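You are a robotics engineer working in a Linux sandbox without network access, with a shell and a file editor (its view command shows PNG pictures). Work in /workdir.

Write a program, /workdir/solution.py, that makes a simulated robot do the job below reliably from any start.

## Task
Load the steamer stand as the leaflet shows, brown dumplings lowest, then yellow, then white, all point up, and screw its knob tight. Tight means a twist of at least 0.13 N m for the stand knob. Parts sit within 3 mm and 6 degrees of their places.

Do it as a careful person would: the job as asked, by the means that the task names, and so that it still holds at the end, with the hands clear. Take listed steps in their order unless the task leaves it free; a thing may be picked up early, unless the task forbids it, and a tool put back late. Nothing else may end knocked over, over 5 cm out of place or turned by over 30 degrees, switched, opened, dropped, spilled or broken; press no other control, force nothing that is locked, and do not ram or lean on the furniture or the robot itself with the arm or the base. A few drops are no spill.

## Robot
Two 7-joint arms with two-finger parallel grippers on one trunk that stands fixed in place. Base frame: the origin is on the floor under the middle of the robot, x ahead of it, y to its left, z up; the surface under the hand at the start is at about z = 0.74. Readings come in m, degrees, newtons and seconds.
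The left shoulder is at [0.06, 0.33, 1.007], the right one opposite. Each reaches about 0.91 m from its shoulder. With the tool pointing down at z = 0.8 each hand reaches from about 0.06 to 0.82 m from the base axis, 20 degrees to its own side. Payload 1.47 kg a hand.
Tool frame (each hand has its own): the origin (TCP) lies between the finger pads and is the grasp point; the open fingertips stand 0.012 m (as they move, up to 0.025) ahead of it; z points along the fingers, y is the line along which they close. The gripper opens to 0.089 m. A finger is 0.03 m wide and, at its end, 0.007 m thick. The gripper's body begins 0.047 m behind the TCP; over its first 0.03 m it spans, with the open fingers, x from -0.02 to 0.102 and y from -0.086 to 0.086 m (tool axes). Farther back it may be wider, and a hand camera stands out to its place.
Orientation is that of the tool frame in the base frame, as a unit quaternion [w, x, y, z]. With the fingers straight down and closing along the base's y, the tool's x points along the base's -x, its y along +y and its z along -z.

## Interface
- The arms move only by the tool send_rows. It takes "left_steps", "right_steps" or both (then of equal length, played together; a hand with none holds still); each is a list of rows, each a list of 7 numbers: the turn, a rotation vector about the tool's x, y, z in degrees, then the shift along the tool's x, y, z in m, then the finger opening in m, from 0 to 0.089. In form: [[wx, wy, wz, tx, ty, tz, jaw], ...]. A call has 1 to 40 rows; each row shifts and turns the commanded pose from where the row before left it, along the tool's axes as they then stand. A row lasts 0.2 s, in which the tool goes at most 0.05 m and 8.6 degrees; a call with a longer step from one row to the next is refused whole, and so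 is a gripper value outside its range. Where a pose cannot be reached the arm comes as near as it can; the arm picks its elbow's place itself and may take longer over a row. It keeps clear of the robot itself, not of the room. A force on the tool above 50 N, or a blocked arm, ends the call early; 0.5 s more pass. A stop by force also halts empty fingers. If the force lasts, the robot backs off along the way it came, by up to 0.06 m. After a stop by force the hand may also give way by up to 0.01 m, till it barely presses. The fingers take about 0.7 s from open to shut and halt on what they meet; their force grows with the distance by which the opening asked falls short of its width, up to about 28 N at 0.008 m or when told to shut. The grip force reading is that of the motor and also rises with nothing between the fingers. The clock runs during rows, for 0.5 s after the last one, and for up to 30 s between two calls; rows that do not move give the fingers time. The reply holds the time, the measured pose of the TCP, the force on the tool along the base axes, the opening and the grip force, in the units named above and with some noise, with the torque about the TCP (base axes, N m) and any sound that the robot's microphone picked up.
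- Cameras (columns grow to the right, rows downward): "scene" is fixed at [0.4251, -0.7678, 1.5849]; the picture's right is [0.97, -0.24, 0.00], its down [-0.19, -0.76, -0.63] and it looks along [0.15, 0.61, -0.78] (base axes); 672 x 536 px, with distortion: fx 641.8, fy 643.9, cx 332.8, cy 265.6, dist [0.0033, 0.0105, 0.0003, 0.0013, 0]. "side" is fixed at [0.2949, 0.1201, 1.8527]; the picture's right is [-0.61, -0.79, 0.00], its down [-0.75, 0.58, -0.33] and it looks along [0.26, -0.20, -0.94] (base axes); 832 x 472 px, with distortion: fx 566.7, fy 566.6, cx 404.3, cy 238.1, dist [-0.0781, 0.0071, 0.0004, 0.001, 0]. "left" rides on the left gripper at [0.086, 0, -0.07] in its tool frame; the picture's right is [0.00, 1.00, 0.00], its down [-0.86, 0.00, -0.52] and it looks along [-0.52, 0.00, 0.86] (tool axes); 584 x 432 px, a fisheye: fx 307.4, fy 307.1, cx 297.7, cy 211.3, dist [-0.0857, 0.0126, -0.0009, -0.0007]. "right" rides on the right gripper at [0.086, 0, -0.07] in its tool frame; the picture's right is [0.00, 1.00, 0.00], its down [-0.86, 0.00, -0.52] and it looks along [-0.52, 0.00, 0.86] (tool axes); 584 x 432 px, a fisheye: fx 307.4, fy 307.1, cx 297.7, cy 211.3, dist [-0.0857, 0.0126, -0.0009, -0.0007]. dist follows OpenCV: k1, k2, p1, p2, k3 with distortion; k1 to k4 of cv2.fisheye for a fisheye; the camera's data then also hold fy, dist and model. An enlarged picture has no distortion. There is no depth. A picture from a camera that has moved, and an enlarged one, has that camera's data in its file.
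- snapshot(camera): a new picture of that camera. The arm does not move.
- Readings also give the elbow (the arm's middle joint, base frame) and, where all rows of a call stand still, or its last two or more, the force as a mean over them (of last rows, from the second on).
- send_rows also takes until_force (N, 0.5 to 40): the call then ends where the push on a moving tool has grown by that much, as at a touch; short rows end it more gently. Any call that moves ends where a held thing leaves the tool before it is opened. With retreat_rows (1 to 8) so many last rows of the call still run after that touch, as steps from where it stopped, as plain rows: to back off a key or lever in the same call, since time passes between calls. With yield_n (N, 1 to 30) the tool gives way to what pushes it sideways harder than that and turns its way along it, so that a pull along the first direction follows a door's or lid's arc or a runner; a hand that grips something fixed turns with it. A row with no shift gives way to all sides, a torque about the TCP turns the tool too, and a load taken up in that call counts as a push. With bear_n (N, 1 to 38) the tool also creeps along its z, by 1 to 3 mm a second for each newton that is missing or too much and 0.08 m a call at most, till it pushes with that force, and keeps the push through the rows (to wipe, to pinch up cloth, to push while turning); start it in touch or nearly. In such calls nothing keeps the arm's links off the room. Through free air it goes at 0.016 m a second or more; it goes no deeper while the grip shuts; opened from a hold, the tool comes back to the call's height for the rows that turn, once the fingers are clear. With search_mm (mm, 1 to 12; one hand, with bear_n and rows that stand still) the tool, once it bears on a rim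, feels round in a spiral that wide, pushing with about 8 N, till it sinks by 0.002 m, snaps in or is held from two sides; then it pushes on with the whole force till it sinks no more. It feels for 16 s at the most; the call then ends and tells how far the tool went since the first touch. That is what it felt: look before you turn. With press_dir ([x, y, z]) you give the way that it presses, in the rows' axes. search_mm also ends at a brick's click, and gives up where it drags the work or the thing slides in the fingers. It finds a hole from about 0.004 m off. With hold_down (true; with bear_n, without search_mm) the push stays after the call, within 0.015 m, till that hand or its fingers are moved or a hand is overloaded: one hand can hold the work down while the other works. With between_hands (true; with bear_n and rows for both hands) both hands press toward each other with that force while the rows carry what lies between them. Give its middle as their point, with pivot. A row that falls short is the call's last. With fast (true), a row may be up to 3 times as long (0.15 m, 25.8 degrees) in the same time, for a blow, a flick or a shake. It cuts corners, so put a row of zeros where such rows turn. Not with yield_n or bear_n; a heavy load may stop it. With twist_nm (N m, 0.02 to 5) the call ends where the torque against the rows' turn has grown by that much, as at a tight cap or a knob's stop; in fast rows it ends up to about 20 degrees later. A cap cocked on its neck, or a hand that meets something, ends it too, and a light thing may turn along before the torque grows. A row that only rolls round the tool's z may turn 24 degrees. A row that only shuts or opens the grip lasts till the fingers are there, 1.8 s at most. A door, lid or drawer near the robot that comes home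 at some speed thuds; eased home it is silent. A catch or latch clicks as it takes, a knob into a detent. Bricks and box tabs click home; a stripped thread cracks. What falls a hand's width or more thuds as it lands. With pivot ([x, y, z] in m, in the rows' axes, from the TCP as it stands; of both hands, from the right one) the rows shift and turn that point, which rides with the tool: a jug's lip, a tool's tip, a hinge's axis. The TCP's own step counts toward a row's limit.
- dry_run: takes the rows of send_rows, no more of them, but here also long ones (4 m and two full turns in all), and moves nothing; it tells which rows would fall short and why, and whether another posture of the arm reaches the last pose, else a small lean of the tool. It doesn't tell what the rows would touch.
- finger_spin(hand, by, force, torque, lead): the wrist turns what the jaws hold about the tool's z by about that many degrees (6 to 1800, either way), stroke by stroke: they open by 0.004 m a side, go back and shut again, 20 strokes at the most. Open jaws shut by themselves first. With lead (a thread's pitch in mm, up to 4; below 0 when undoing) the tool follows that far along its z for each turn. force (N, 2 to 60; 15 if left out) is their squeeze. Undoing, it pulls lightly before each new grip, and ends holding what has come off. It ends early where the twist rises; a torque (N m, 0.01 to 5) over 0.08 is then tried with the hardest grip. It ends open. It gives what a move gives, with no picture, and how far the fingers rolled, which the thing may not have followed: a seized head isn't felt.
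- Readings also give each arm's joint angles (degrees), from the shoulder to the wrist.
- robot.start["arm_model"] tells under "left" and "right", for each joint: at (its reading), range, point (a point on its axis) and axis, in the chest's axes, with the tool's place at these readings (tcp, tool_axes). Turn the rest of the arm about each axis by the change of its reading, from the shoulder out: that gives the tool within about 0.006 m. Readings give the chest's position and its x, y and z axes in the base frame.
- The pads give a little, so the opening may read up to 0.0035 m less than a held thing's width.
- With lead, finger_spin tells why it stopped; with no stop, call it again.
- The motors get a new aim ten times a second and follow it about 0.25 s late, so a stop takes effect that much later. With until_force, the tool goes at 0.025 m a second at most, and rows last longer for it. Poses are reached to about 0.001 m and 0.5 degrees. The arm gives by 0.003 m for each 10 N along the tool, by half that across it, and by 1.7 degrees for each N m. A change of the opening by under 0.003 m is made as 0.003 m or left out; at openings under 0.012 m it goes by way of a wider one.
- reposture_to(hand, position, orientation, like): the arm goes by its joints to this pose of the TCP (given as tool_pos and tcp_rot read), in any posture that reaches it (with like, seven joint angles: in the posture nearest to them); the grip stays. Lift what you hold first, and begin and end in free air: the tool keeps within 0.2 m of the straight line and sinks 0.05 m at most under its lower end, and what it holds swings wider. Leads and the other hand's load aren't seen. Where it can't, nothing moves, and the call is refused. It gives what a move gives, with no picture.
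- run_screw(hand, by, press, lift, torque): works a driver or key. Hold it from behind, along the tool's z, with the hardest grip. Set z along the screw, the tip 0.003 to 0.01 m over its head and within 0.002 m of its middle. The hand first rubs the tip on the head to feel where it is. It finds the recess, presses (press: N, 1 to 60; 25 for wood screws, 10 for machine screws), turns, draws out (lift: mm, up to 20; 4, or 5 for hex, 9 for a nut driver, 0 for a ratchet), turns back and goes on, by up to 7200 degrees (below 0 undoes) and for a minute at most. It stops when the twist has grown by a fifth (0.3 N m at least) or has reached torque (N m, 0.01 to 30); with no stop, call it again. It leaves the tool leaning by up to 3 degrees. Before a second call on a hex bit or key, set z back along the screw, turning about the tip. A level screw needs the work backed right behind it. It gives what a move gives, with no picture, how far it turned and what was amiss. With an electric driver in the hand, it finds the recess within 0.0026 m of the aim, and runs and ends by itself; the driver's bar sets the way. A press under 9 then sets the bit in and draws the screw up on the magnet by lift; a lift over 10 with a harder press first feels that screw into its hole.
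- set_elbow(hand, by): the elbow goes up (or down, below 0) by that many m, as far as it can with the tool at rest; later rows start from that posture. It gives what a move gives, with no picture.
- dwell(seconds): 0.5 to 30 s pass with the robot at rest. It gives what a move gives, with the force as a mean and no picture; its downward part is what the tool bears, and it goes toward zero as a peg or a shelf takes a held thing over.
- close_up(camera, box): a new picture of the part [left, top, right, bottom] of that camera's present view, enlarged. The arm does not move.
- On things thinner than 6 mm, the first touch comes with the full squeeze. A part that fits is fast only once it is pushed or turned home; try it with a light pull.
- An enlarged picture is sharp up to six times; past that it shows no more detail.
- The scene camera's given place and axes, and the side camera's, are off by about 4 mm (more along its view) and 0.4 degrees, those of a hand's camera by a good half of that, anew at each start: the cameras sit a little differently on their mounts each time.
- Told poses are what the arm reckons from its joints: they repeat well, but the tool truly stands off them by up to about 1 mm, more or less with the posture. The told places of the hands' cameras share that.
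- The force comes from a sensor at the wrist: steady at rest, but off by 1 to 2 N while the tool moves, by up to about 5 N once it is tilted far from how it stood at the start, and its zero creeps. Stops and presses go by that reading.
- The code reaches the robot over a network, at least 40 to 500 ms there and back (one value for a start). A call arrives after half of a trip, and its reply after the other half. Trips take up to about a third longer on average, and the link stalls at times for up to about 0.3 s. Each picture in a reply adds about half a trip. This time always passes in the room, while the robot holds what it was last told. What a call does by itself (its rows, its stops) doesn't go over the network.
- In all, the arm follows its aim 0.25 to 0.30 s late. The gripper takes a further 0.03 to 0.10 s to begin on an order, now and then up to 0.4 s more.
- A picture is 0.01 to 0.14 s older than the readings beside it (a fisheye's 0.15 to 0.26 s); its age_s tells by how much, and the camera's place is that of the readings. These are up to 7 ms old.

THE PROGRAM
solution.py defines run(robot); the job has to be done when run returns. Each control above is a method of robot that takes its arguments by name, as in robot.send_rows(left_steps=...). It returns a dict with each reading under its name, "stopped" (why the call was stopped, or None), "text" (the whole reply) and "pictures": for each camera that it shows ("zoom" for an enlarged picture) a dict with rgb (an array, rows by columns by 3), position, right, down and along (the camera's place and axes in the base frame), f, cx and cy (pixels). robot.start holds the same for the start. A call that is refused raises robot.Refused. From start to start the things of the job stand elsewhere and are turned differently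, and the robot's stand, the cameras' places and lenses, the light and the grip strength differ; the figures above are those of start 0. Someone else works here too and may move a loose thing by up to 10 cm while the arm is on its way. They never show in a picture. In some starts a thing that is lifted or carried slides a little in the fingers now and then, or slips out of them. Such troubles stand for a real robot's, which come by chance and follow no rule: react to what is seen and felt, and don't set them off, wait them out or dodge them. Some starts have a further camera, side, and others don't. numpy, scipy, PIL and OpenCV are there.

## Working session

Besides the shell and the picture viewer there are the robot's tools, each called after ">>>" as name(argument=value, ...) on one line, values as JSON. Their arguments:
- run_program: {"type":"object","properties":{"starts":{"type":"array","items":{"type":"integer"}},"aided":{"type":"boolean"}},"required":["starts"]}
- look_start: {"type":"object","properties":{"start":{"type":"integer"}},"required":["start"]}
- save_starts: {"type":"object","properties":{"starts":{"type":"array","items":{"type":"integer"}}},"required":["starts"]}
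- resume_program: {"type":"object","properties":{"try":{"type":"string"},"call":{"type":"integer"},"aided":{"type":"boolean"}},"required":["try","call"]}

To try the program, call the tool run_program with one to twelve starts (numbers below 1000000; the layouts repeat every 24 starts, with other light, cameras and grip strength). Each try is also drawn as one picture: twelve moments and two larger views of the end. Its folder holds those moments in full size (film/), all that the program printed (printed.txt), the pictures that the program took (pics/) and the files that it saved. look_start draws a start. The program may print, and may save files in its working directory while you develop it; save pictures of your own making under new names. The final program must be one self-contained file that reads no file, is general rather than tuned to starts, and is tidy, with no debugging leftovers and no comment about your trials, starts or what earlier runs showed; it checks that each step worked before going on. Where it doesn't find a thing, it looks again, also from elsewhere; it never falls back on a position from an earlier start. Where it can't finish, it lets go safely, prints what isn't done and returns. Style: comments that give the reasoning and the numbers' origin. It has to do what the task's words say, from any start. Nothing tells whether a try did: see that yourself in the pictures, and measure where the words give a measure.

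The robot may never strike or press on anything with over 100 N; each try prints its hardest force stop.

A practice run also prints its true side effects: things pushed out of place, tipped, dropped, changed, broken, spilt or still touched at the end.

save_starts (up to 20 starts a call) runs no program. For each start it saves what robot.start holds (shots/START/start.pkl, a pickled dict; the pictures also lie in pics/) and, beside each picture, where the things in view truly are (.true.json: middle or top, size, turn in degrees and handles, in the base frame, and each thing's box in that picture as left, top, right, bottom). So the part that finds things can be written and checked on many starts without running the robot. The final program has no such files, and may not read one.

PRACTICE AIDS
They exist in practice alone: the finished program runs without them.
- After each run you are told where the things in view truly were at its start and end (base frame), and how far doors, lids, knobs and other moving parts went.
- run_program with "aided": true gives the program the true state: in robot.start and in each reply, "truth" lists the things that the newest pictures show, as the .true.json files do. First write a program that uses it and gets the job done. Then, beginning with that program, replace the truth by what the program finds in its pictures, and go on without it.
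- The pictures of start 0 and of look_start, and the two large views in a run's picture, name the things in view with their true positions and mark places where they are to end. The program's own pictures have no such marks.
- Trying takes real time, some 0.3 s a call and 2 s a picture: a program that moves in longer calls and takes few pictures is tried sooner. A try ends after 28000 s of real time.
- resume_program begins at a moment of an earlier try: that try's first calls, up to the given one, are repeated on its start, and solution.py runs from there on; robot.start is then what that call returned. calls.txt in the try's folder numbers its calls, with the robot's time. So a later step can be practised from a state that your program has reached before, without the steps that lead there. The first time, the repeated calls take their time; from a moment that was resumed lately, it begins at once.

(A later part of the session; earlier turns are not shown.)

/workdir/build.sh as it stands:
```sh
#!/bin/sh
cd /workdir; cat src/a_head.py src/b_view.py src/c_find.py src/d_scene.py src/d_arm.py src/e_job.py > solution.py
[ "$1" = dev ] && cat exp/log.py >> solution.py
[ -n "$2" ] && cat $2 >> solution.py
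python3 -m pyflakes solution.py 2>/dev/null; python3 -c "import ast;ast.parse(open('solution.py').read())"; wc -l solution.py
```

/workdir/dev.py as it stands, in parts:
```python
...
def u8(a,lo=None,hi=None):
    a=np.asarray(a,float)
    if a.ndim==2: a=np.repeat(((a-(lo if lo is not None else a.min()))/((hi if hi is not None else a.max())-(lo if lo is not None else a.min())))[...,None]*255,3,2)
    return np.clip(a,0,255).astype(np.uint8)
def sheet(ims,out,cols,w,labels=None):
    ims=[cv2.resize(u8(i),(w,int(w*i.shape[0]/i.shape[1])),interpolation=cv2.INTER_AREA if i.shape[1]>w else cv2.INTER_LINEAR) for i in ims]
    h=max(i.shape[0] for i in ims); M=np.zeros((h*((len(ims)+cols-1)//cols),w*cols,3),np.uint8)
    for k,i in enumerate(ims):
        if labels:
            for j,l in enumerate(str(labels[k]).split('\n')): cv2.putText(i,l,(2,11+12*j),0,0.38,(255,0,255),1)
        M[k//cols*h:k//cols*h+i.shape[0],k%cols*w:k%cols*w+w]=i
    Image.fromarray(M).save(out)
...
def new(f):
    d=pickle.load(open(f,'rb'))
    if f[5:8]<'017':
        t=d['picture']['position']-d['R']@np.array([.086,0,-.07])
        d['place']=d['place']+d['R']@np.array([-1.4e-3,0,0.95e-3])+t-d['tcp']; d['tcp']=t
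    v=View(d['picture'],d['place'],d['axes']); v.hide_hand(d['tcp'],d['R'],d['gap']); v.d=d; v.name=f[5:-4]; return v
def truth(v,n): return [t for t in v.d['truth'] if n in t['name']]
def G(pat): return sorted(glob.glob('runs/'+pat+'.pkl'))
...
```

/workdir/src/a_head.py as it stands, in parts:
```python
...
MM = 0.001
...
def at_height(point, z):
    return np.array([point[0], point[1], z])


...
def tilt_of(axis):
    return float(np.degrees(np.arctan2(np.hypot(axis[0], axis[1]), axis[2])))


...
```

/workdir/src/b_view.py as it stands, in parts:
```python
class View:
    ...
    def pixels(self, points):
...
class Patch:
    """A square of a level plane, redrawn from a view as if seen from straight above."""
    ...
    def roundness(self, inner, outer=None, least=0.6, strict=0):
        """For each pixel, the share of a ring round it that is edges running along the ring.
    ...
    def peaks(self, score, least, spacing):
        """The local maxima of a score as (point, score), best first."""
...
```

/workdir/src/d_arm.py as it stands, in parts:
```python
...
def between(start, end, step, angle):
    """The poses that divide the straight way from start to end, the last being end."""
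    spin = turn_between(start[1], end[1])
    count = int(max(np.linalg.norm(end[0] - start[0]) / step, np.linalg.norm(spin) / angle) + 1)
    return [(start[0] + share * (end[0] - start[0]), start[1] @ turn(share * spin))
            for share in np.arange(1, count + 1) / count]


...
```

```bash
cd /workdir; cat src/e_job.py; cat dev.py
```

```text
class Job:
    def __init__(self, robot):
        self.robot = robot
        self.arms = self.left, self.right = Arm(robot, "left"), Arm(robot, "right")
        self.busy = None    # the arm that is not parked
        self.scene = None

    # Getting about

    def travel(self, arm, goal, margin=0.012):
        """Goes up, across and down to a pose, at the least height that clears everything,
        if need be by way of a point nearer the robot. A load is carried low."""
        obstacles = self.scene.obstacles() if self.scene else np.zeros((0, 4))
        lowest = min(arm.tcp[2], goal[0][2]) if arm.load else max(arm.tcp[2], goal[0][2])
        middle = between(arm.pose, goal, 9, 360)[0]
        middle = ((arm.tcp + goal[0]) / 2, arm.axes @ turn(turn_between(arm.axes, goal[1]) / 2))
        for z in np.arange(lowest, 1.15, 0.015):
            for back in (0, 0.05, 0.1, 0.15):
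                way = [arm.pose, moved(middle, (-back, 0, 0)), goal]
                way = [(at_height(tcp, z), axes) for tcp, axes in (way if back else way[::2])]
                poses = way[:1] + [pose for a, b in zip(way, way[1:]) for pose in between(a, b, 0.015, 5)]
                strain = max(1, arm.strain(way[0]), arm.strain(way[-1]))
                if all(arm.strain(pose) <= strain and
                       clearance(arm.balls(pose, max(arm.gap, arm.jaw), arm.load), obstacles) > margin for pose in poses):
                    return arm.go(*way, goal)
        raise Mishap(f"the {arm.side} hand finds no free way")

    def parked(self, arm):
        side = np.sign(arm.shoulder[1])
        return np.array([0.48, 0.48 * side, 1.02]), tool_axes(20 * side, 35)

    def use(self, arm):
        """Only one arm is over the table's middle at a time."""
        if self.busy not in (None, arm):
            self.travel(self.busy, self.parked(self.busy))
        self.busy = arm

    def best_way(self, ways, floor, room, without=None):
        """Of (arm, pose, gap, cost, answer), the answer whose pose is the least strained and
        the nearest to having that much room from all that stands higher than floor."""
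        obstacles = self.scene.obstacles(without)
        obstacles = obstacles[obstacles[:, 3] > floor + 0.0005]
        best = (np.inf, None)
        for arm, pose, gap, cost, answer in ways:
            swing = wrap(bearing(pose[1][:, 1]) + 90 - bearing(pose[0] - arm.shoulder))
            cost += (swing / 60) ** 2 + 2 * arm.strain(pose) ** 2
            if arm.strain(pose) < 1 and cost < best[0]:
                free = min(clearance(arm.balls(pose, gap), obstacles),
                           clearance(arm.balls(moved(pose, 0.045 * UP), gap + 0.01), obstacles) - self.aside)
                cost += 6 * max(0, 1 - free / room) ** 2
                if free > -0.001 and cost < best[0]:
                    best = (cost, answer)
        return best

    # Looking

    def survey(self):
        """Looks down on the whole table with each empty hand."""
        views, middles = [], []
        for arm, rows in ((self.left, (0.49, 0.70)), (self.right, (0.48, 0.59, 0.70))):
            if arm.load:
                continue
            self.use(arm)
            side, axes = np.sign(arm.shoulder[1]), tool_axes(0, 30)
            arm.jaw = OPEN if arm.tcp[2] > 0.95 else arm.jaw
            for x, y in [(x, 0.36) for x in rows] + [(x, 0.12) for x in rows[::-1]]:
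                self.travel(arm, (np.array([x - 0.04, y * side, 1.01]), axes))
                if arm.gap < 0.08:
                    arm.jaw = OPEN
                    arm.go(arm.pose)
                if arm.mount is None and not arm.calibrate(self.robot.snapshot(camera=arm.side)["pictures"][arm.side]):
                    continue
                middles.append(np.array([x + 0.08, y * side, TRAY]))
                views.append(arm.look(middles[-1], 0.18))
        self.scene = self.scene or Scene(views)
        if not self.scene.find_stand(views, middles, 0.24) and self.scene.stand is None:
            raise Mishap("the stand is not in sight")
        self.scene.update(views, middles, 0.24)

    def see_stack(self, arm):
        """Finds the top plate from close by; gives the view."""
        scene = self.scene
        middle = at_height(scene.stand, scene.face)
        view = arm.look(middle - 0.02 * heading(arm.azimuth), 0.1)
        if not scene.find_stand([view], [middle], 0.09):
            raise Mishap("the top plate is not where it was")
        return view

    def see_load(self, arm, view=None):
        """Measures how the held part sits in the fingers."""
        arm.check_hold()
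        held = arm.held()
        view = view or arm.look(held.foot + 0.015 * UP, held.radius + 0.012)
        if held.kind == "plate":
            seen = next(iter(find_plates(Patch(view, held.foot + FACE * UP, 0.07, 2500))), None)
        elif held.kind in COLOURS:
            seen = find_dumpling(view, held.foot, 0.008)
        else:
            seen = find_upright(view, held.kind, held.foot, 0.008)
        self.log_load(arm, held, seen)
        if seen and seen.score > 0.25:
            seen.kind = held.kind
            arm.take(seen)

    # Picking up

    def grip_pose(self, part, azimuth, lean):
        shape = SHAPES[part.kind]
        short = 0.002 if shape is DUMPLING else 0    # leaves more room between the fingers and the rod
        return corner_pose(part.foot + shape.grip * UP - short * heading(azimuth), azimuth, shape.width, lean)

    def plan_grip(self, part):
        """The cost of picking a part up, and the best (arm, azimuth, lean)."""
        ways = []
        for arm in self.arms:
            to_stand = bearing(self.scene.stand - arm.shoulder)
            for lean, swing in product((45, 60), sorted(range(-90, 91, 10), key=abs)):
                azimuth = bearing(part.foot - arm.shoulder) + swing
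                cost = 2 * (lean != 45) + 6 * ((arm is self.left) != (part.kind == "plate"))
                if part.kind == "plate":    # it has to be turned to the stand's cups, too
                    cost += (wrap(azimuth + self.scene.cup - part.cup - to_stand, 120) / 60) ** 2
                ways.append((arm, self.grip_pose(part, azimuth, lean), SHAPES[part.kind].width + 0.015, cost,
                             (arm, azimuth, lean)))
        self.aside = 0.012
        return self.best_way(ways, part.foot[2] + 0.002, 0.008, part)

    def examine(self, arm, part):
        """Finds a part again from just above it, or gives None."""
        view = arm.look(part.foot + 0.01 * UP, part.radius + 0.035)
        if part.kind == "plate":
            seen = next(iter(find_plates(Patch(view, part.foot + FACE * UP, 0.09, 2000))), None)
            return seen if seen and apart(seen.foot, part.foot) < 0.02 else None
        if part.kind in COLOURS:
            seen = find_dumpling(view, part.foot, 0.015)
            self.log("examine", part, seen)
            return seen if seen.kind == part.kind and (seen.score > 0.45 or seen.clear > 1.25) else None
        seen = find_upright(view, part.kind, part.foot, 0.018)
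        self.log("examine", part, seen, kind_of(view, seen.foot + 0.02 * UP))
        return seen if seen.score > (0.4 if part.kind == "sleeve" else 0.15) else None

    def fetch(self, kind):
        """Gives an arm that holds a part of that kind."""
        scene, shape = self.scene, SHAPES[kind]
        for arm in self.arms:
            if arm.load:
                self.use(arm)
                return arm
        plans = [(*self.plan_grip(part), part) for part in scene.parts if part.kind == kind]
        cost, way, part = min(plans, key=lambda plan: plan[0] + 10 * max(0, 0.45 - plan[2].score), default=(0, None, None))
        if way is None:
            raise Mishap(f"no {kind} part is in sight and in reach")
        arm, azimuth, lean = way
        self.log("fetch", part, cost, arm.side, azimuth, lean)
        self.use(arm)
        arm.jaw = shape.width + 0.025
        self.travel(arm, moved(self.grip_pose(part, azimuth, lean), 0.045 * UP), margin=0.008)
        seen = self.examine(arm, part)
        if seen is None:
            scene.missed.append(part.foot)
            raise Mishap(f"the {kind} part is not where it was seen")
        part.foot, part.cup = at_height(seen.foot, scene.floor(seen.foot)), seen.cup
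        pose = self.grip_pose(part, azimuth, lean)
        arm.jaw = shape.width + 0.015
        arm.go((at_height(pose[0], arm.tcp[2]), pose[1]), moved(pose, 0.035 * UP))
        arm.go(pose, step=0.005, until_force=4)
        arm.grip(shape.jaw)
        self.log("gripped", arm.tcp - pose[0], arm.gap, arm.squeeze)
        arm.take(part)
        arm.check_hold()
        scene.seen.remove(part)
        scene.loose[kind] -= 1
        arm.go(moved(pose, 0.045 * UP), step=0.015)
        return arm

    # Putting in place

    def let_go(self, arm, opening):
        arm.grip(SHAPES[arm.load.kind].width + opening)
        arm.load = None

    def thread(self, arm, azimuth, seat):
        """Lowers the held part over the rod till its underside is at the height seat."""
        scene = self.scene
        short = (arm.load.radius + 0.018) * heading(azimuth())    # so that the rod shows beyond it
        for attempt in range(4):
            self.travel(arm, arm.holding(at_height(scene.stand, ROD_TOP + 0.014) - short, azimuth()))
            self.see_load(arm)
            top = at_height(scene.stand, ROD_TOP)
            top, score = find_ring(arm.look(top, 0.02), top, 0.006, 2 * MM, 3 * MM, scale=7000)
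            self.log("rod", top - scene.stand, score)
            if score < 0.3:
                raise Mishap("the rod is not where it was")
            scene.stand = at_height(top, TABLE)
            over = arm.holding(top + 0.006 * UP, azimuth())
            arm.go((at_height(over[0], arm.tcp[2]), over[1]), step=0.02)
            arm.go(over, step=0.005)
            self.log("over", arm.tcp - over[0], turn_between(over[1], arm.axes))
            arm.move(moved(arm.pose, (seat - 0.006 - arm.held().foot[2]) * UP), step=0.005, until_force=8)
            arm.check_hold()
            self.log("seat", arm.held().foot[2] - seat, arm.force)
            if abs(arm.held().foot[2] - seat) < 0.0045:
                self.let_go(arm, 0.01)
                arm.go(moved(arm.pose, 0.01 * UP - 0.03 * arm.axes[:, 2]), step=0.015)
                return
            arm.go(moved(over, 0.008 * UP), step=0.01)
        raise Mishap(f"the {arm.load.kind} does not go down the rod")

    def add_plate(self):
        scene = self.scene
        if not scene.plates:    # one cup toward the right shoulder puts all three in that hand's reach
            scene.cup = bearing(self.right.shoulder - scene.stand)
        arm = self.fetch("plate")
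        straight = bearing(scene.stand - arm.shoulder)
        azimuth = straight + wrap(scene.cup - arm.load.cup - straight, 120)
        self.thread(arm, lambda: azimuth + wrap(scene.cup - arm.load.cup - azimuth, 120), BOSS + STOREY * scene.plates)
        scene.plates, scene.filled = scene.plates + 1, []

    def cup_pose(self, arm, cup, azimuth):
        """The pose for a held dumpling over a cup: as low as the fingers can go."""
        pose = arm.holding(self.scene.cups()[cup] + MM * UP, azimuth)
        lowest = arm.balls(pose, arm.gap)[:, 2].min()
        return moved(pose, max(0, self.scene.face + 0.0012 - lowest) * UP)

    def add_dumpling(self, colour):
        scene = self.scene
        arm = self.fetch(colour)
        cup = max(set(range(3)) - set(scene.filled), key=lambda k: apart(scene.cups()[k], arm.shoulder))
        straight = bearing(scene.cups()[cup] - arm.shoulder)
        self.aside = 0
        cost, azimuth = self.best_way([(arm, self.cup_pose(arm, cup, straight + swing), 0.036, 0, straight + swing)
                                       for swing in sorted(range(-90, 91, 5), key=abs)], scene.face, 0.0045)
        if azimuth is None:
            raise Mishap("a cup is out of reach")
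        self.log("cup", cost, azimuth - straight, wrap(bearing(scene.stand - scene.cups()[cup]) - azimuth))
        before = moved(self.cup_pose(arm, cup, azimuth), 0.04 * UP - 0.05 * heading(azimuth))
        self.travel(arm, before)
        arm.check_hold()
        self.see_load(arm, self.see_stack(arm))
        pose = self.cup_pose(arm, cup, azimuth)
        above = moved(pose, 0.03 * UP)
        arm.go(moved(above, -0.04 * heading(azimuth)), above, step=0.02)
        arm.move(pose, step=0.004, until_force=3)
        self.log("down", arm.tcp - pose[0], arm.reply["stopped"], arm.gap)
        arm.check_hold()
        self.let_go(arm, 0.007)
        scene.filled.append(cup)
        arm.go(above, before, step=0.02)
        view = self.see_stack(arm)
        for k in scene.filled:
            self.log("placed", find_dumpling(view, scene.cups()[k], 0.012), scene.cups()[k])

    def add_sleeve(self):
        scene = self.scene
        arm = self.fetch("sleeve")
        self.thread(arm, lambda: bearing(scene.stand - arm.shoulder), scene.face + 0.010)

    def add_knob(self):
        arm = self.fetch("knob")
        self.thread(arm, lambda: bearing(self.scene.stand - arm.shoulder), ROD_TOP - 0.008)

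    def tighten(self):
        scene = self.scene
        arm = min(self.arms, key=lambda arm: apart(arm.shoulder, scene.stand))
        self.use(arm)
        azimuth = bearing(scene.stand - arm.shoulder)
        arm.jaw = 0.06
        self.travel(arm, corner_pose(at_height(scene.stand, 0.94), azimuth, 0.03))
        foot = at_height(scene.stand, ROD_TOP - 0.008)
        knob = find_upright(arm.look(foot + 0.02 * UP, 0.035), "knob", foot, 0.01)
        self.log("knob", knob, scene.stand)
        arm.jaw = 0.044
        tcp = knob.foot + 0.024 * UP
        arm.go(moved(arm.pose, 0.03 * UP))
        arm.go((tcp + 0.05 * UP, tool_axes(azimuth, 0)))
        arm.go((tcp, arm.axes), step=0.01)

        def roll(degrees, rate, lead=0, **limits):
            count = int(abs(degrees) / rate) + 1
            return arm.send([[0, 0, float(degrees / count), 0, 0, float(lead / count), arm.jaw]] * count, **limits)

        def press(depth):
            arm.send([[0, 0, 0, 0, 0, depth / 2, arm.jaw]] * 2 + [[0, 0, 0, 0, 0, 0, arm.jaw]] * 2)

        for stroke in range(14):
            roll(-140 - arm.joints[6], 23)
            arm.go((tcp, arm.axes))
            idle = arm.torque[2]
            arm.grip(0)
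            press(0.003)
            start = arm.joints[6]
            free = roll(140 - start, 20, 0.0008, twist_nm=0.08)
            tcp = tcp - (arm.joints[6] - start) / 360 * MM * UP
            self.log("stroke", arm.joints, arm.gap, arm.force, arm.torque, idle, arm.reply["stopped"])
            if not free:
                press(0.010)
                twists = []
                while arm.joints[6] < 165 and np.mean(twists[-2:] or [0]) < 0.22:
                    arm.send([[0, 0, 2, 0, 0, 0, 0]] * 2 + [[0] * 7] * 2)
                    twists.append(arm.torque[2] - idle)
                self.log("twists", twists, arm.force)
                press(-0.007)
            press(-0.003)
            arm.grip(0.044)
            if not free and np.mean(twists[-2:] or [0]) >= 0.22:
                arm.go(moved(arm.pose, 0.06 * UP))
                return
        raise Stuck("the knob does not come tight")

    def attempt(self, step, *arguments):
        for attempt in range(6):
            try:
                if attempt or not self.scene:
                    self.survey()
                return step(*arguments)
            except Mishap as why:
                print("Trying again:", why)
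                self.on_mishap()
                if self.scene:
                    for kind in SHAPES:
                        self.scene.loose[kind] = self.left_of[kind] - sum(bool(arm.load and arm.load.kind == kind) for arm in self.arms)
        raise Stuck("too many tries")

    def run(self):
        for arm in self.arms:
            arm.calibrate(self.robot.start["pictures"][arm.side])
        for arm in self.arms:
            arm.move((at_height(arm.tcp, max(arm.tcp[2], 1.05)), arm.axes))
            arm.reposture(*self.parked(arm))
        self.left_of = {**dict.fromkeys(SHAPES, 3), "knob": 1}
        for colour in COLOURS:
            self.attempt(self.add_plate)
            self.left_of["plate"] -= 1
            for _ in range(3):
                self.attempt(self.add_dumpling, colour)
                self.left_of[colour] -= 1
            self.attempt(self.add_sleeve)
            self.left_of["sleeve"] -= 1
        self.attempt(self.add_knob)
        self.left_of["knob"] -= 1
        self.attempt(self.tighten)
        self.use(None)


def run(robot):
    try:
        Job(robot).run()
    except Stuck as why:
        print("Not done:", why)
import pickle,glob,sys
from PIL import Image
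for f in ['a_head','b_view','c_find','d_scene']:
    try: exec(open(f'/workdir/src/{f}.py').read())
    except FileNotFoundError: pass
def q2R(q): return Rotation.from_quat([q[1],q[2],q[3],q[0]]).as_matrix()
def mount_of(pic,rd,h):
    R=q2R(rd[h+'_tcp_rot']); M=R.T@camera_axes(pic); told=R.T@(pic['position']-rd[h+'_tool_pos'])
    return fit_mount(View(pic,told,M),rd[h+'_finger_gap']),M,told
def mkview(pic,rd,h,mt):
    A=camera_axes(pic); R=A@mt[1].T; t=np.array(rd[h+'_tool_pos'])
    v=View(pic,t+R@mt[0],A); v.hide_hand(t,R,rd[h+'_finger_gap']); v.read=rd; v.R=R; v.t=t; return v
_m={}
def old(name,start=0):
    p=pickle.load(open(name+'.pkl','rb')); rd=p['read']
    h=min(('left','right'),key=lambda h:np.linalg.norm(p['position']-rd[h+'_tool_pos']))
    if (start,h) not in _m:
        st=pickle.load(open(f'/workdir/shots/{start}/start.pkl','rb')); _m[start,h]=mount_of(st['pictures'][h],st,h)
    return mkview(p,rd,h,_m[start,h])
def u8(a,lo=None,hi=None):
    a=np.asarray(a,float)
    if a.ndim==2: a=np.repeat(((a-(lo if lo is not None else a.min()))/((hi if hi is not None else a.max())-(lo if lo is not None else a.min())))[...,None]*255,3,2)
    return np.clip(a,0,255).astype(np.uint8)
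def sheet(ims,out,cols,w,labels=None):
    ims=[cv2.resize(u8(i),(w,int(w*i.shape[0]/i.shape[1])),interpolation=cv2.INTER_AREA if i.shape[1]>w else cv2.INTER_LINEAR) for i in ims]
    h=max(i.shape[0] for i in ims); M=np.zeros((h*((len(ims)+cols-1)//cols),w*cols,3),np.uint8)
    for k,i in enumerate(ims):
        if labels:
            for j,l in enumerate(str(labels[k]).split('\n')): cv2.putText(i,l,(2,11+12*j),0,0.38,(255,0,255),1)
        M[k//cols*h:k//cols*h+i.shape[0],k%cols*w:k%cols*w+w]=i
    Image.fromarray(M).save(out)
np.set_printoptions(precision=4,suppress=True,linewidth=200)
def new(f):
    d=pickle.load(open(f,'rb'))
    if f[5:8]<'017':
        t=d['picture']['position']-d['R']@np.array([.086,0,-.07])
        d['place']=d['place']+d['R']@np.array([-1.4e-3,0,0.95e-3])+t-d['tcp']; d['tcp']=t
    v=View(d['picture'],d['place'],d['axes']); v.hide_hand(d['tcp'],d['R'],d['gap']); v.d=d; v.name=f[5:-4]; return v
def truth(v,n): return [t for t in v.d['truth'] if n in t['name']]
def G(pat): return sorted(glob.glob('runs/'+pat+'.pkl'))
def scatter(groups,xl,yl,xr,yr,S=520):
    im=np.full((S,S,3),255,np.uint8); f=lambda x,y:(int((x-xr[0])/(xr[1]-xr[0])*S),int(S-(y-yr[0])/(yr[1]-yr[0])*S))
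    for x in np.linspace(*xr,11): cv2.line(im,f(x,yr[0]),f(x,yr[1]),(225,225,225)); cv2.putText(im,'%.2g'%round(x,3),(f(x,0)[0],S-4),0,.35,(0,0,0))
    for y in np.linspace(*yr,11): cv2.line(im,f(xr[0],y),f(xr[1],y),(225,225,225)); cv2.putText(im,'%.2g'%round(y,3),(0,f(0,y)[1]),0,.35,(0,0,0))
    for X,Y,col,m in groups:
        for x,y in zip(X,Y): cv2.drawMarker(im,f(x,y),col,cv2.MARKER_TILTED_CROSS,7) if m else cv2.circle(im,f(x,y),2,col,-1)
    cv2.putText(im,f'x:{xl} y:{yl}',(40,14),0,.5,(255,0,0)); return im
```

```bash
cd /workdir; python3 - <<'E'
s=open('src/e_job.py').read()
s=s.replace("return seen if seen.kind == part.kind and (seen.score > 0.45 or seen.clear > 1.25) else None","return seen if seen.kind == part.kind and seen.score > 0.2 and tilt_of(seen.axis) < 12 else None")
s=s.replace("        middle = between(arm.pose, goal, 9, 360)[0]\n","")
open('src/e_job.py','w').write(s)
E
./build.sh dev
```

```text
1163 solution.py
```

>>> run_program(starts=[24,26], aided=true)

```text
start 24: the program ran to its end; ended at 297 s after 141 calls; force stops 0; side effects: st plate1 is still touched; picture: runs/018_start24/film.png
truly, at the start (base frame, m): steamer stand middle [0.645, -0.067, 0.819], turned -99.0 degrees; steamer plate middle [0.534, 0.206, 0.755], turned -87.0 degrees; brown dumpling middle [0.496, -0.224, 0.759], turned 87.0 degrees; brown dumpling middle [0.577, -0.298, 0.759], turned 127.0 degrees; brown dumpling middle [0.863, -0.426, 0.755], turned 159.0 degrees; spacer sleeve middle [0.465, -0.445, 0.755], turned 87.0 degrees; steamer plate middle [0.668, 0.293, 0.755], turned -87.0 degrees; yellow dumpling middle [0.581, -0.228, 0.759], turned 96.0 degrees; yellow dumpling middle [0.752, -0.227, 0.755], turned 174.0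 degrees; yellow dumpling middle [0.489, -0.364, 0.759], turned 176.0 degrees; spacer sleeve middle [0.531, -0.449, 0.755], turned 87.0 degrees; steamer plate middle [0.676, 0.133, 0.755], turned -87.0 degrees; white dumpling middle [0.65, -0.302, 0.759], turned -157.0 degrees; white dumpling middle [0.492, -0.294, 0.759], turned 145.0 degrees; white dumpling middle [0.574, -0.368, 0.759], turned -175.0 degrees; spacer sleeve middle [0.597, -0.452, 0.755], turned 87.0 degrees
truly, at the end (base frame, m): steamer stand middle [0.645, -0.067, 0.82], turned -99.0 degrees; steamer plate middle [0.534, 0.206, 0.755], turned -87.0 degrees; brown dumpling middle [0.496, -0.224, 0.759], turned 87.0 degrees; brown dumpling middle [0.577, -0.298, 0.759], turned 127.0 degrees; brown dumpling middle [0.863, -0.426, 0.755], turned 159.0 degrees; spacer sleeve middle [0.465, -0.445, 0.755], turned 87.0 degrees; steamer plate middle [0.589, 0.0, 0.924], turned -125.0 degrees; yellow dumpling middle [0.581, -0.228, 0.759], turned 96.0 degrees; yellow dumpling middle [0.752, -0.227, 0.755], turned 174.0 degrees; yellow dumpling middle [0.489, -0.364, 0.759], turned 176.0 degrees; spacer sleeve middle [0.531, -0.449, 0.755], turned 87.0 degrees; steamer plate middle [0.676, 0.133, 0.755], turned -87.0 degrees; white dumpling middle [0.65, -0.302, 0.759], turned -157.0 degrees; white dumpling middle [0.492, -0.294, 0.759], turned 145.0 degrees; white dumpling middle [0.574, -0.368, 0.759], turned -175.0 degrees; spacer sleeve middle [0.597, -0.452, 0.755], turned 87.0 degrees
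Trying again: the rod is not where it was
Trying again: the rod is not where it was
Trying again: the rod is not where it was
Trying again: the rod is not where it was
Trying again: the rod is not where it was
Trying again: the rod is not where it was
Not done: too many tries

start 26: the program ran to its end; ended at 296 s after 142 calls; force stops 0; side effects: st plate1 is still touched; picture: runs/018_start26/film.png
truly, at the start (base frame, m): steamer stand middle [0.664, 0.071, 0.819], turned -93.0 degrees; steamer plate middle [0.572, 0.327, 0.755], turned -79.0 degrees; brown dumpling middle [0.544, -0.089, 0.759], turned 91.0 degrees; brown dumpling middle [0.63, -0.158, 0.759], turned 131.0 degrees; brown dumpling middle [0.859, -0.194, 0.755], turned 105.0 degrees; spacer sleeve middle [0.527, -0.312, 0.755], turned 91.0 degrees; steamer plate middle [0.693, 0.431, 0.755], turned -79.0 degrees; yellow dumpling middle [0.629, -0.088, 0.759], turned 100.0 degrees; yellow dumpling middle [0.697, -0.238, 0.759], turned 63.0 degrees; yellow dumpling middle [0.546, -0.229, 0.759], turned 180.0 degrees; spacer sleeve middle [0.593, -0.311, 0.755], turned 91.0 degrees; steamer plate middle [0.722, 0.274, 0.755], turned -79.0 degrees; white dumpling middle [0.714, -0.086, 0.759], turned 109.0 degrees; white dumpling middle [0.545, -0.159, 0.759], turned 149.0 degrees; white dumpling middle [0.631, -0.228, 0.759], turned -171.0 degrees; spacer sleeve middle [0.659, -0.31, 0.755], turned 91.0 degrees
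truly, at the end (base frame, m): steamer stand middle [0.664, 0.071, 0.82], turned -93.0 degrees; steamer plate middle [0.572, 0.327, 0.755], turned -79.0 degrees; brown dumpling middle [0.544, -0.089, 0.759], turned 91.0 degrees; brown dumpling middle [0.63, -0.158, 0.759], turned 131.0 degrees; brown dumpling middle [0.859, -0.194, 0.755], turned 105.0 degrees; spacer sleeve middle [0.527, -0.312, 0.755], turned 91.0 degrees; steamer plate middle [0.586, 0.112, 0.924], turned -116.0 degrees; yellow dumpling middle [0.629, -0.088, 0.759], turned 100.0 degrees; yellow dumpling middle [0.697, -0.238, 0.759], turned 63.0 degrees; yellow dumpling middle [0.546, -0.229, 0.759], turned 180.0 degrees; spacer sleeve middle [0.593, -0.311, 0.755], turned 91.0 degrees; steamer plate middle [0.722, 0.274, 0.755], turned -79.0 degrees; white dumpling middle [0.714, -0.086, 0.759], turned 109.0 degrees; white dumpling middle [0.545, -0.159, 0.759], turned 149.0 degrees; white dumpling middle [0.631, -0.228, 0.759], turned -171.0 degrees; spacer sleeve middle [0.659, -0.31, 0.755], turned 91.0 degrees
Trying again: the plate part is not where it was seen
Trying again: the rod is not where it was
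Trying again: the rod is not where it was
Trying again: the rod is not where it was
Trying again: the rod is not where it was
Trying again: the rod is not where it was
Not done: too many tries
```

```bash
cd /workdir; cat runs/018_start24/log.txt runs/018_start26/log.txt | cut -c1-220; ls runs/018_start24 | head -60
```

```text
25 47s v10 fetch <plate [0.6675 0.2940 0.7440] s0.94 tilt0.3 cup2.8> 0.0168 left -3.4 45
31 71s v11 gripped [0.0002 -0.0004 0.0005] 0.0160 28.0
34 77s v12 load 0.0160 28.0 <plate [0.5809 -0.0112 0.9136] s1.00 tilt0.4 cup84.1> <plate [0.5812 -0.0104 0.9137] s0.92 tilt0.7 cup-155.8> True | truth steamer plate [0.3, 0.7, -0.3] tilt 1
35 77s v13 rod [-0.0028 0.0044 0.1590] 0.2955
35 77s v13 MISHAP the rod is not where it was []
51 114s v20 load 0.0156 27.6 <plate [0.5826 -0.0120 0.9136] s1.00 tilt0.3 cup-155.8> <plate [0.5831 -0.0104 0.9137] s0.83 tilt0.3 cup-152.8> True | truth steamer plate [0.1, 0.6, -0.3] tilt 0
52 114s v21 rod [-0.0012 0.0029 0.1590] 0.4154
54 118s v21 over [0.0005 0.0004 0.0007] [-0.3382 0.1178 0.1360]
55 120s v21 seat 0.1447 [-0.3000 -0.5000 0.3000]
58 124s v22 load 0.0156 28.1 <plate [0.5809 -0.0080 0.9137] s1.00 tilt0.2 cup-155.6> <plate [0.5813 -0.0065 0.9140] s0.83 tilt1.2 cup-153.3> True | truth steamer plate [0.5, 1.4, 0.0] tilt 1
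59 124s v23 rod [-0.0029 0.0032 0.1590] 0.2232
59 124s v23 MISHAP the rod is not where it was []
75 162s v30 load 0.0156 27.6 <plate [0.5891 -0.0060 0.9131] s1.00 tilt0.2 cup-155.7> <plate [0.5899 -0.0046 0.9132] s0.83 tilt0.2 cup-155.6> True | truth steamer plate [0.9, 1.4, 0.2] tilt 0
76 162s v31 rod [0.0004 0.0031 0.1590] 0.2670
76 162s v31 MISHAP the rod is not where it was []
92 200s v38 load 0.0156 28.0 <plate [0.5870 -0.0062 0.9143] s1.00 tilt0.3 cup-155.5> <plate [0.5880 -0.0051 0.9097] s0.67 tilt1.4 cup-152.8> True | truth steamer plate [0.8, 1.0, -0.3] tilt 2
93 200s v39 rod [-0.0013 0.0032 0.1590] 0.2879
93 200s v39 MISHAP the rod is not where it was []
109 237s v46 load 0.0156 27.3 <plate [0.5934 -0.0021 0.9127] s1.00 tilt0.2 cup-155.3> <plate [0.5941 -0.0007 0.9132] s0.83 tilt0.8 cup-155.4> True | truth steamer plate [1.2, 1.4, 0.2] tilt 0
110 237s v47 rod [-0.0012 0.0039 0.1590] 0.3593
112 242s v47 over [0.0001 0.0001 0.0006] [-0.1989 0.0707 0.1387]
113 243s v47 seat 0.1448 [0.0000 0.0000 0.5000]
116 248s v48 load 0.0156 27.9 <plate [0.5900 0.0012 0.9133] s1.00 tilt0.2 cup-155.9> <plate [0.5901 0.0022 0.9140] s0.67 tilt1.6 cup-156.0> True | truth steamer plate [0.4, 1.1, -0.0] tilt 1
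117 248s v49 rod [0.0024 -0.0028 0.1590] 0.1903
117 248s v49 MISHAP the rod is not where it was []
133 286s v56 load 0.0156 27.8 <plate [0.5922 -0.0029 0.9118] s1.00 tilt0.2 cup-155.5> <plate [0.5929 -0.0014 0.9120] s0.75 tilt0.6 cup-155.6> True | truth steamer plate [0.9, 1.7, -0.0] tilt 1
134 286s v57 rod [-0.0012 0.0032 0.1590] 0.3717
136 290s v57 over [-0.0000 0.0002 -0.0001] [-0.0292 0.2460 -0.2179]
137 292s v57 seat 0.1450 [0.3000 0.0000 0.0000]
140 296s v58 load 0.0156 27.4 <plate [0.5895 0.0004 0.9131] s1.00 tilt0.3 cup-155.7> <plate [0.5900 0.0015 0.9133] s0.75 tilt0.8 cup-155.8> True | truth steamer plate [1.1, 1.6, 0.3] tilt 0
141 296s v59 rod [-0.0002 -0.0002 0.1590] 0.1973
141 296s v59 MISHAP the rod is not where it was []
141 296s v59 END cpu 36
25 46s v10 fetch <plate [0.6902 0.4301 0.7440] s0.94 tilt1.1 cup10.8> 0.0064 left 9.0 45
28 64s v11 MISHAP the plate part is not where it was seen []
50 103s v21 fetch <plate [0.6901 0.4304 0.7440] s0.57 tilt0.3 cup10.8> 0.0064 left 9.0 45
56 124s v22 gripped [0.0004 0.0006 -0.0002] 0.0161 28.1
59 131s v23 load 0.0161 27.7 <plate [0.5891 0.1096 0.9137] s1.00 tilt0.3 cup93.5> <plate [0.5891 0.1085 0.9130] s0.92 tilt0.5 cup-146.6> True | truth steamer plate [-1.8, -0.5, -1.0] tilt 0
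60 131s v24 rod [-0.0029 0.0024 0.1590] 0.2926
60 131s v24 MISHAP the rod is not where it was []
76 167s v31 load 0.0161 28.1 <plate [0.5923 0.1093 0.9131] s1.00 tilt0.2 cup-146.4> <plate [0.5904 0.1089 0.9126] s0.83 tilt0.5 cup-146.4> True | truth steamer plate [-1.5, -0.1, -0.4] tilt 0
77 167s v32 rod [-0.0040 0.0016 0.1590] 0.2353
77 167s v32 MISHAP the rod is not where it was []
93 203s v39 load 0.0161 27.9 <plate [0.5933 0.1104 0.9129] s1.00 tilt0.1 cup-146.2> <plate [0.5914 0.1098 0.9123] s0.83 tilt0.1 cup-146.2> True | truth steamer plate [-1.6, -1.2, -0.7] tilt 0
94 203s v40 rod [-0.0054 0.0008 0.1590] 0.1693
94 203s v40 MISHAP the rod is not where it was []
110 239s v47 load 0.0161 27.7 <plate [0.5923 0.1112 0.9119] s1.00 tilt0.5 cup-146.3> <plate [0.5904 0.1107 0.9113] s0.83 tilt0.4 cup-146.4> True | truth steamer plate [-1.5, -0.3, -0.7] tilt 0
111 239s v48 rod [-0.0057 0.0011 0.1590] 0.3041
113 243s v48 over [-0.0001 -0.0002 0.0002] [-0.0131 0.1925 -0.0036]
114 245s v48 seat 0.1446 [-0.3000 -0.7000 -0.6000]
117 249s v49 load 0.0161 28.0 <plate [0.5854 0.1112 0.9136] s1.00 tilt0.2 cup-146.8> <plate [0.5840 0.1109 0.9132] s0.83 tilt0.3 cup-146.7> True | truth steamer plate [-1.0, -0.1, -0.8] tilt 1
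118 249s v50 rod [0.0003 0.0002 0.1590] 0.1365
118 249s v50 MISHAP the rod is not where it was []
134 285s v57 load 0.0161 27.5 <plate [0.5925 0.1109 0.9118] s1.00 tilt0.2 cup-146.2> <plate [0.5909 0.1101 0.9115] s0.83 tilt0.4 cup-146.2> True | truth steamer plate [-1.0, -0.9, -0.5] tilt 0
135 285s v58 rod [-0.0054 0.0010 0.1590] 0.3189
137 289s v58 over [0.0001 -0.0000 0.0004] [-0.2605 0.1565 0.1538]
138 291s v58 seat 0.1445 [-0.2000 -0.4000 0.8000]
141 295s v59 load 0.0161 27.9 <plate [0.5864 0.1116 0.9123] s1.00 tilt0.1 cup-146.2> <plate [0.5845 0.1115 0.9122] s0.83 tilt0.1 cup-146.2> True | truth steamer plate [-1.5, -0.5, -0.8] tilt 0
142 295s v60 rod [-0.0004 0.0001 0.1590] 0.1616
142 295s v60 MISHAP the rod is not where it was []
142 295s v60 END cpu 37
calls.txt
film
film.png
log.txt
pics
printed.txt
solution.py
v001_survey.pkl
v002_survey.pkl
v003_survey.pkl
v004_survey.pkl
v005_survey.pkl
v006_survey.pkl
v007_survey.pkl
v008_survey.pkl
v009_survey.pkl
v010_survey.pkl
v011_examine.pkl
v012_see_load.pkl
v013_thread.pkl
v014_survey.pkl
v015_survey.pkl
v016_survey.pkl
v017_survey.pkl
v018_survey.pkl
v019_survey.pkl
v020_see_load.pkl
v021_thread.pkl
v022_see_load.pkl
v023_thread.pkl
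v024_survey.pkl
v025_survey.pkl
v026_survey.pkl
v027_survey.pkl
v028_survey.pkl
v029_survey.pkl
v030_see_load.pkl
v031_thread.pkl
v032_survey.pkl
v033_survey.pkl
v034_survey.pkl
v035_survey.pkl
v036_survey.pkl
v037_survey.pkl
v038_see_load.pkl
v039_thread.pkl
v040_survey.pkl
v041_survey.pkl
v042_survey.pkl
v043_survey.pkl
v044_survey.pkl
v045_survey.pkl
v046_see_load.pkl
v047_thread.pkl
v048_see_load.pkl
v049_thread.pkl
v050_survey.pkl
v051_survey.pkl
v052_survey.pkl
v053_survey.pkl
```

```bash
cd /workdir; cat > t9.py <<'E'
from dev import *
ims=[];lab=[]
for f in G('018_start24/v*thread')[:4]+G('018_start26/v*thread')[:4]:
    v=new(f); t=truth(v,'stand')
    st=np.array([0.645,-0.067,0]) if 'start24' in f else np.array([.664,.071,0])
    im=u8(v.rgb).copy()
    for z in (.899,.88):
        p=v.pixels(at_height(st,z)); cv2.circle(im,tuple(int(x) for x in p),3,(255,0,0),-1)
    p=v.pixels(v.d['point']); cv2.circle(im,tuple(int(x) for x in p),3,(0,255,0),-1)
    ims.append(im); lab.append(v.name); print(v.place, v.d['point'],[x['centre'] for x in t], v.rgb.shape, v.picture['f'])
sheet(ims,'o.png',4,420,lab)
E
python3 t9.py; grep -n "" runs/018_start24/calls.txt | sed -n 50,58p | cut -c1-250
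```

```text
[ 0.5873 -0.0123  1.0622] [ 0.644  -0.0669  0.899 ] [[0.645, -0.067, 0.819]] (584, 584, 3) 2075.7
[ 0.5874 -0.0124  1.0624] [ 0.6438 -0.0668  0.899 ] [[0.645, -0.067, 0.819]] (584, 584, 3) 2089.3
[ 0.5854 -0.0095  1.0623] [ 0.6426 -0.0639  0.899 ] [[0.645, -0.067, 0.82]] (584, 584, 3) 2089.3
[ 0.5909 -0.0065  1.0614] [ 0.644  -0.0666  0.899 ] [[0.645, -0.067, 0.82]] (584, 584, 3) 2096.2
[0.5919 0.1076 1.0672] [0.6622 0.0694 0.899 ] [[0.664, 0.071, 0.819]] (584, 584, 3) 2089.3
[0.5927 0.1084 1.0666] [0.6649 0.0709 0.899 ] [[0.664, 0.071, 0.819]] (584, 584, 3) 2082.5
[0.5928 0.1089 1.0665] [0.6648 0.0708 0.899 ] [[0.664, 0.071, 0.819]] (584, 584, 3) 2089.3
[0.5925 0.1092 1.0655] [0.6648 0.0709 0.899 ] [[0.664, 0.071, 0.819]] (584, 584, 3) 2075.7
50:50 113.9 s send_rows
51:51 114.1 s close_up
52:52 114.5 s close_up
53:53 116.7 s send_rows
54:54 118.3 s send_rows
55:55 119.9 s send_rows
56:56 121.5 s send_rows
57:57 124.2 s send_rows
58:58 124.4 s close_up
```

View /workdir/o.png

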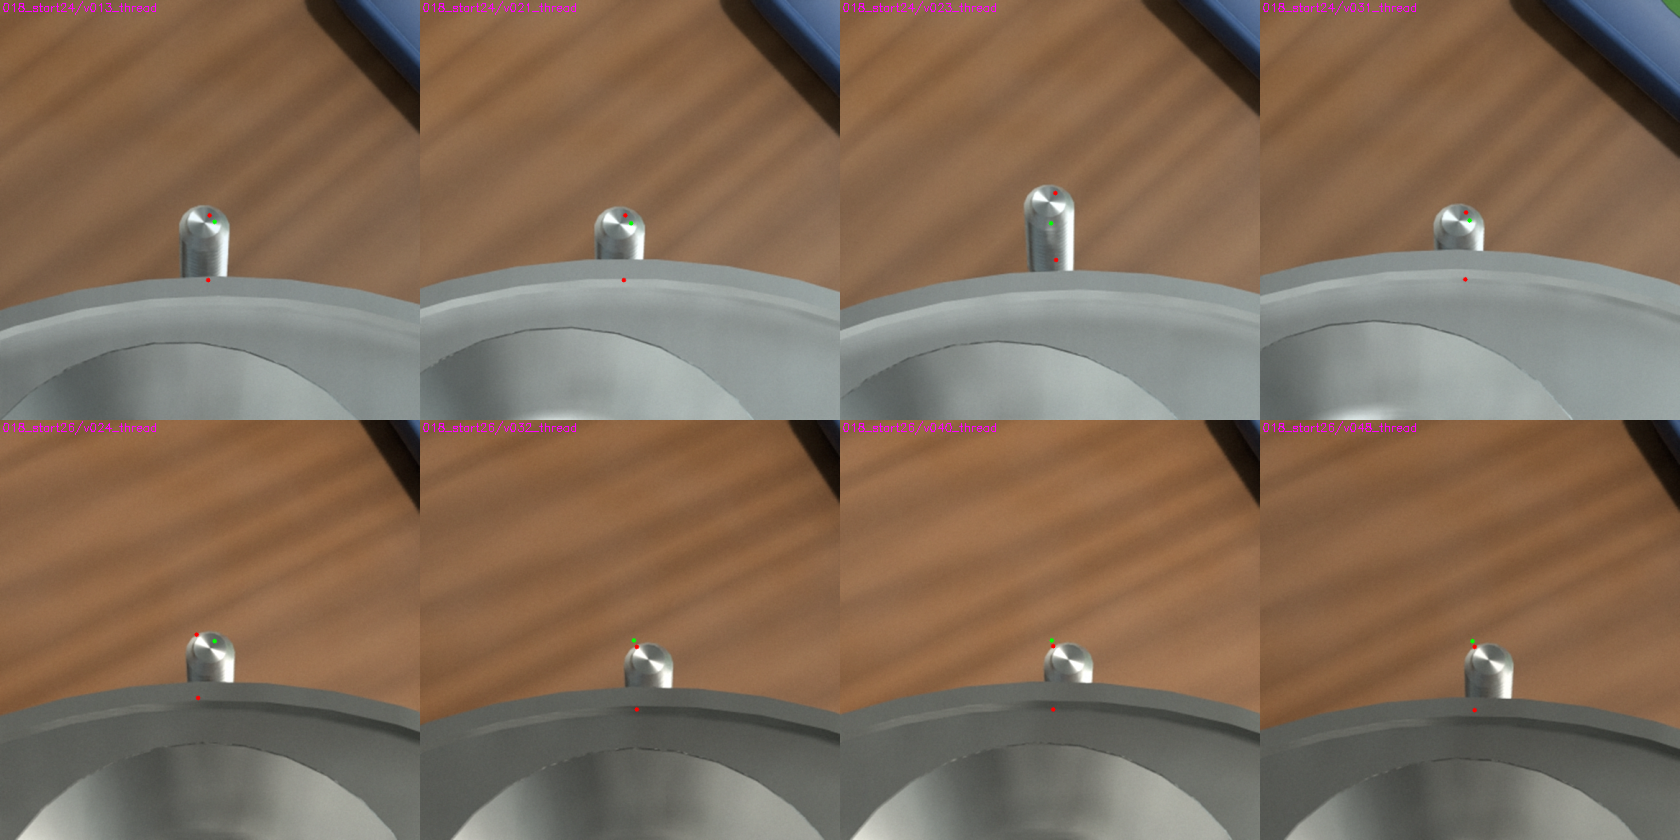

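```bash
cd /workdir; cat > t9.py <<'E'
from dev import *
ims=[];lab=[]
def find_rod(view,top,within):
    patch=Patch(view,top,within+0.006,7000)
    star=-patch.roundness(.5*MM,1.6*MM,strict=-0.5)
    ring=patch.roundness(2*MM)
    out=patch.roundness(3*MM)
    return patch,star,ring,out
for f in G('018_start24/v*thread')[:3]+G('018_start26/v*thread')[:3]:
    v=new(f)
    p,a,b,c=find_rod(v,v.d['point'],.008)
    s=(a+b+c)/3
    ims+= [p.rgb,u8(a,-.5,1),u8(b,-.5,1),u8(c,-.5,1),u8(s,-.2,.7)]
    for m in (p.rgb[...,0]*0,a,b,c,s):
        pk=p.peaks(m,0,2*MM)[:2]
        lab.append('\n'.join('%.1f %.1f %.2f'%(*((q[0]-p.middle)[:2]*1e3),q[1]) for q in pk))
sheet(ims,'o.png',10,170,lab)
E
python3 t9.py
```

```text
(no output)
```

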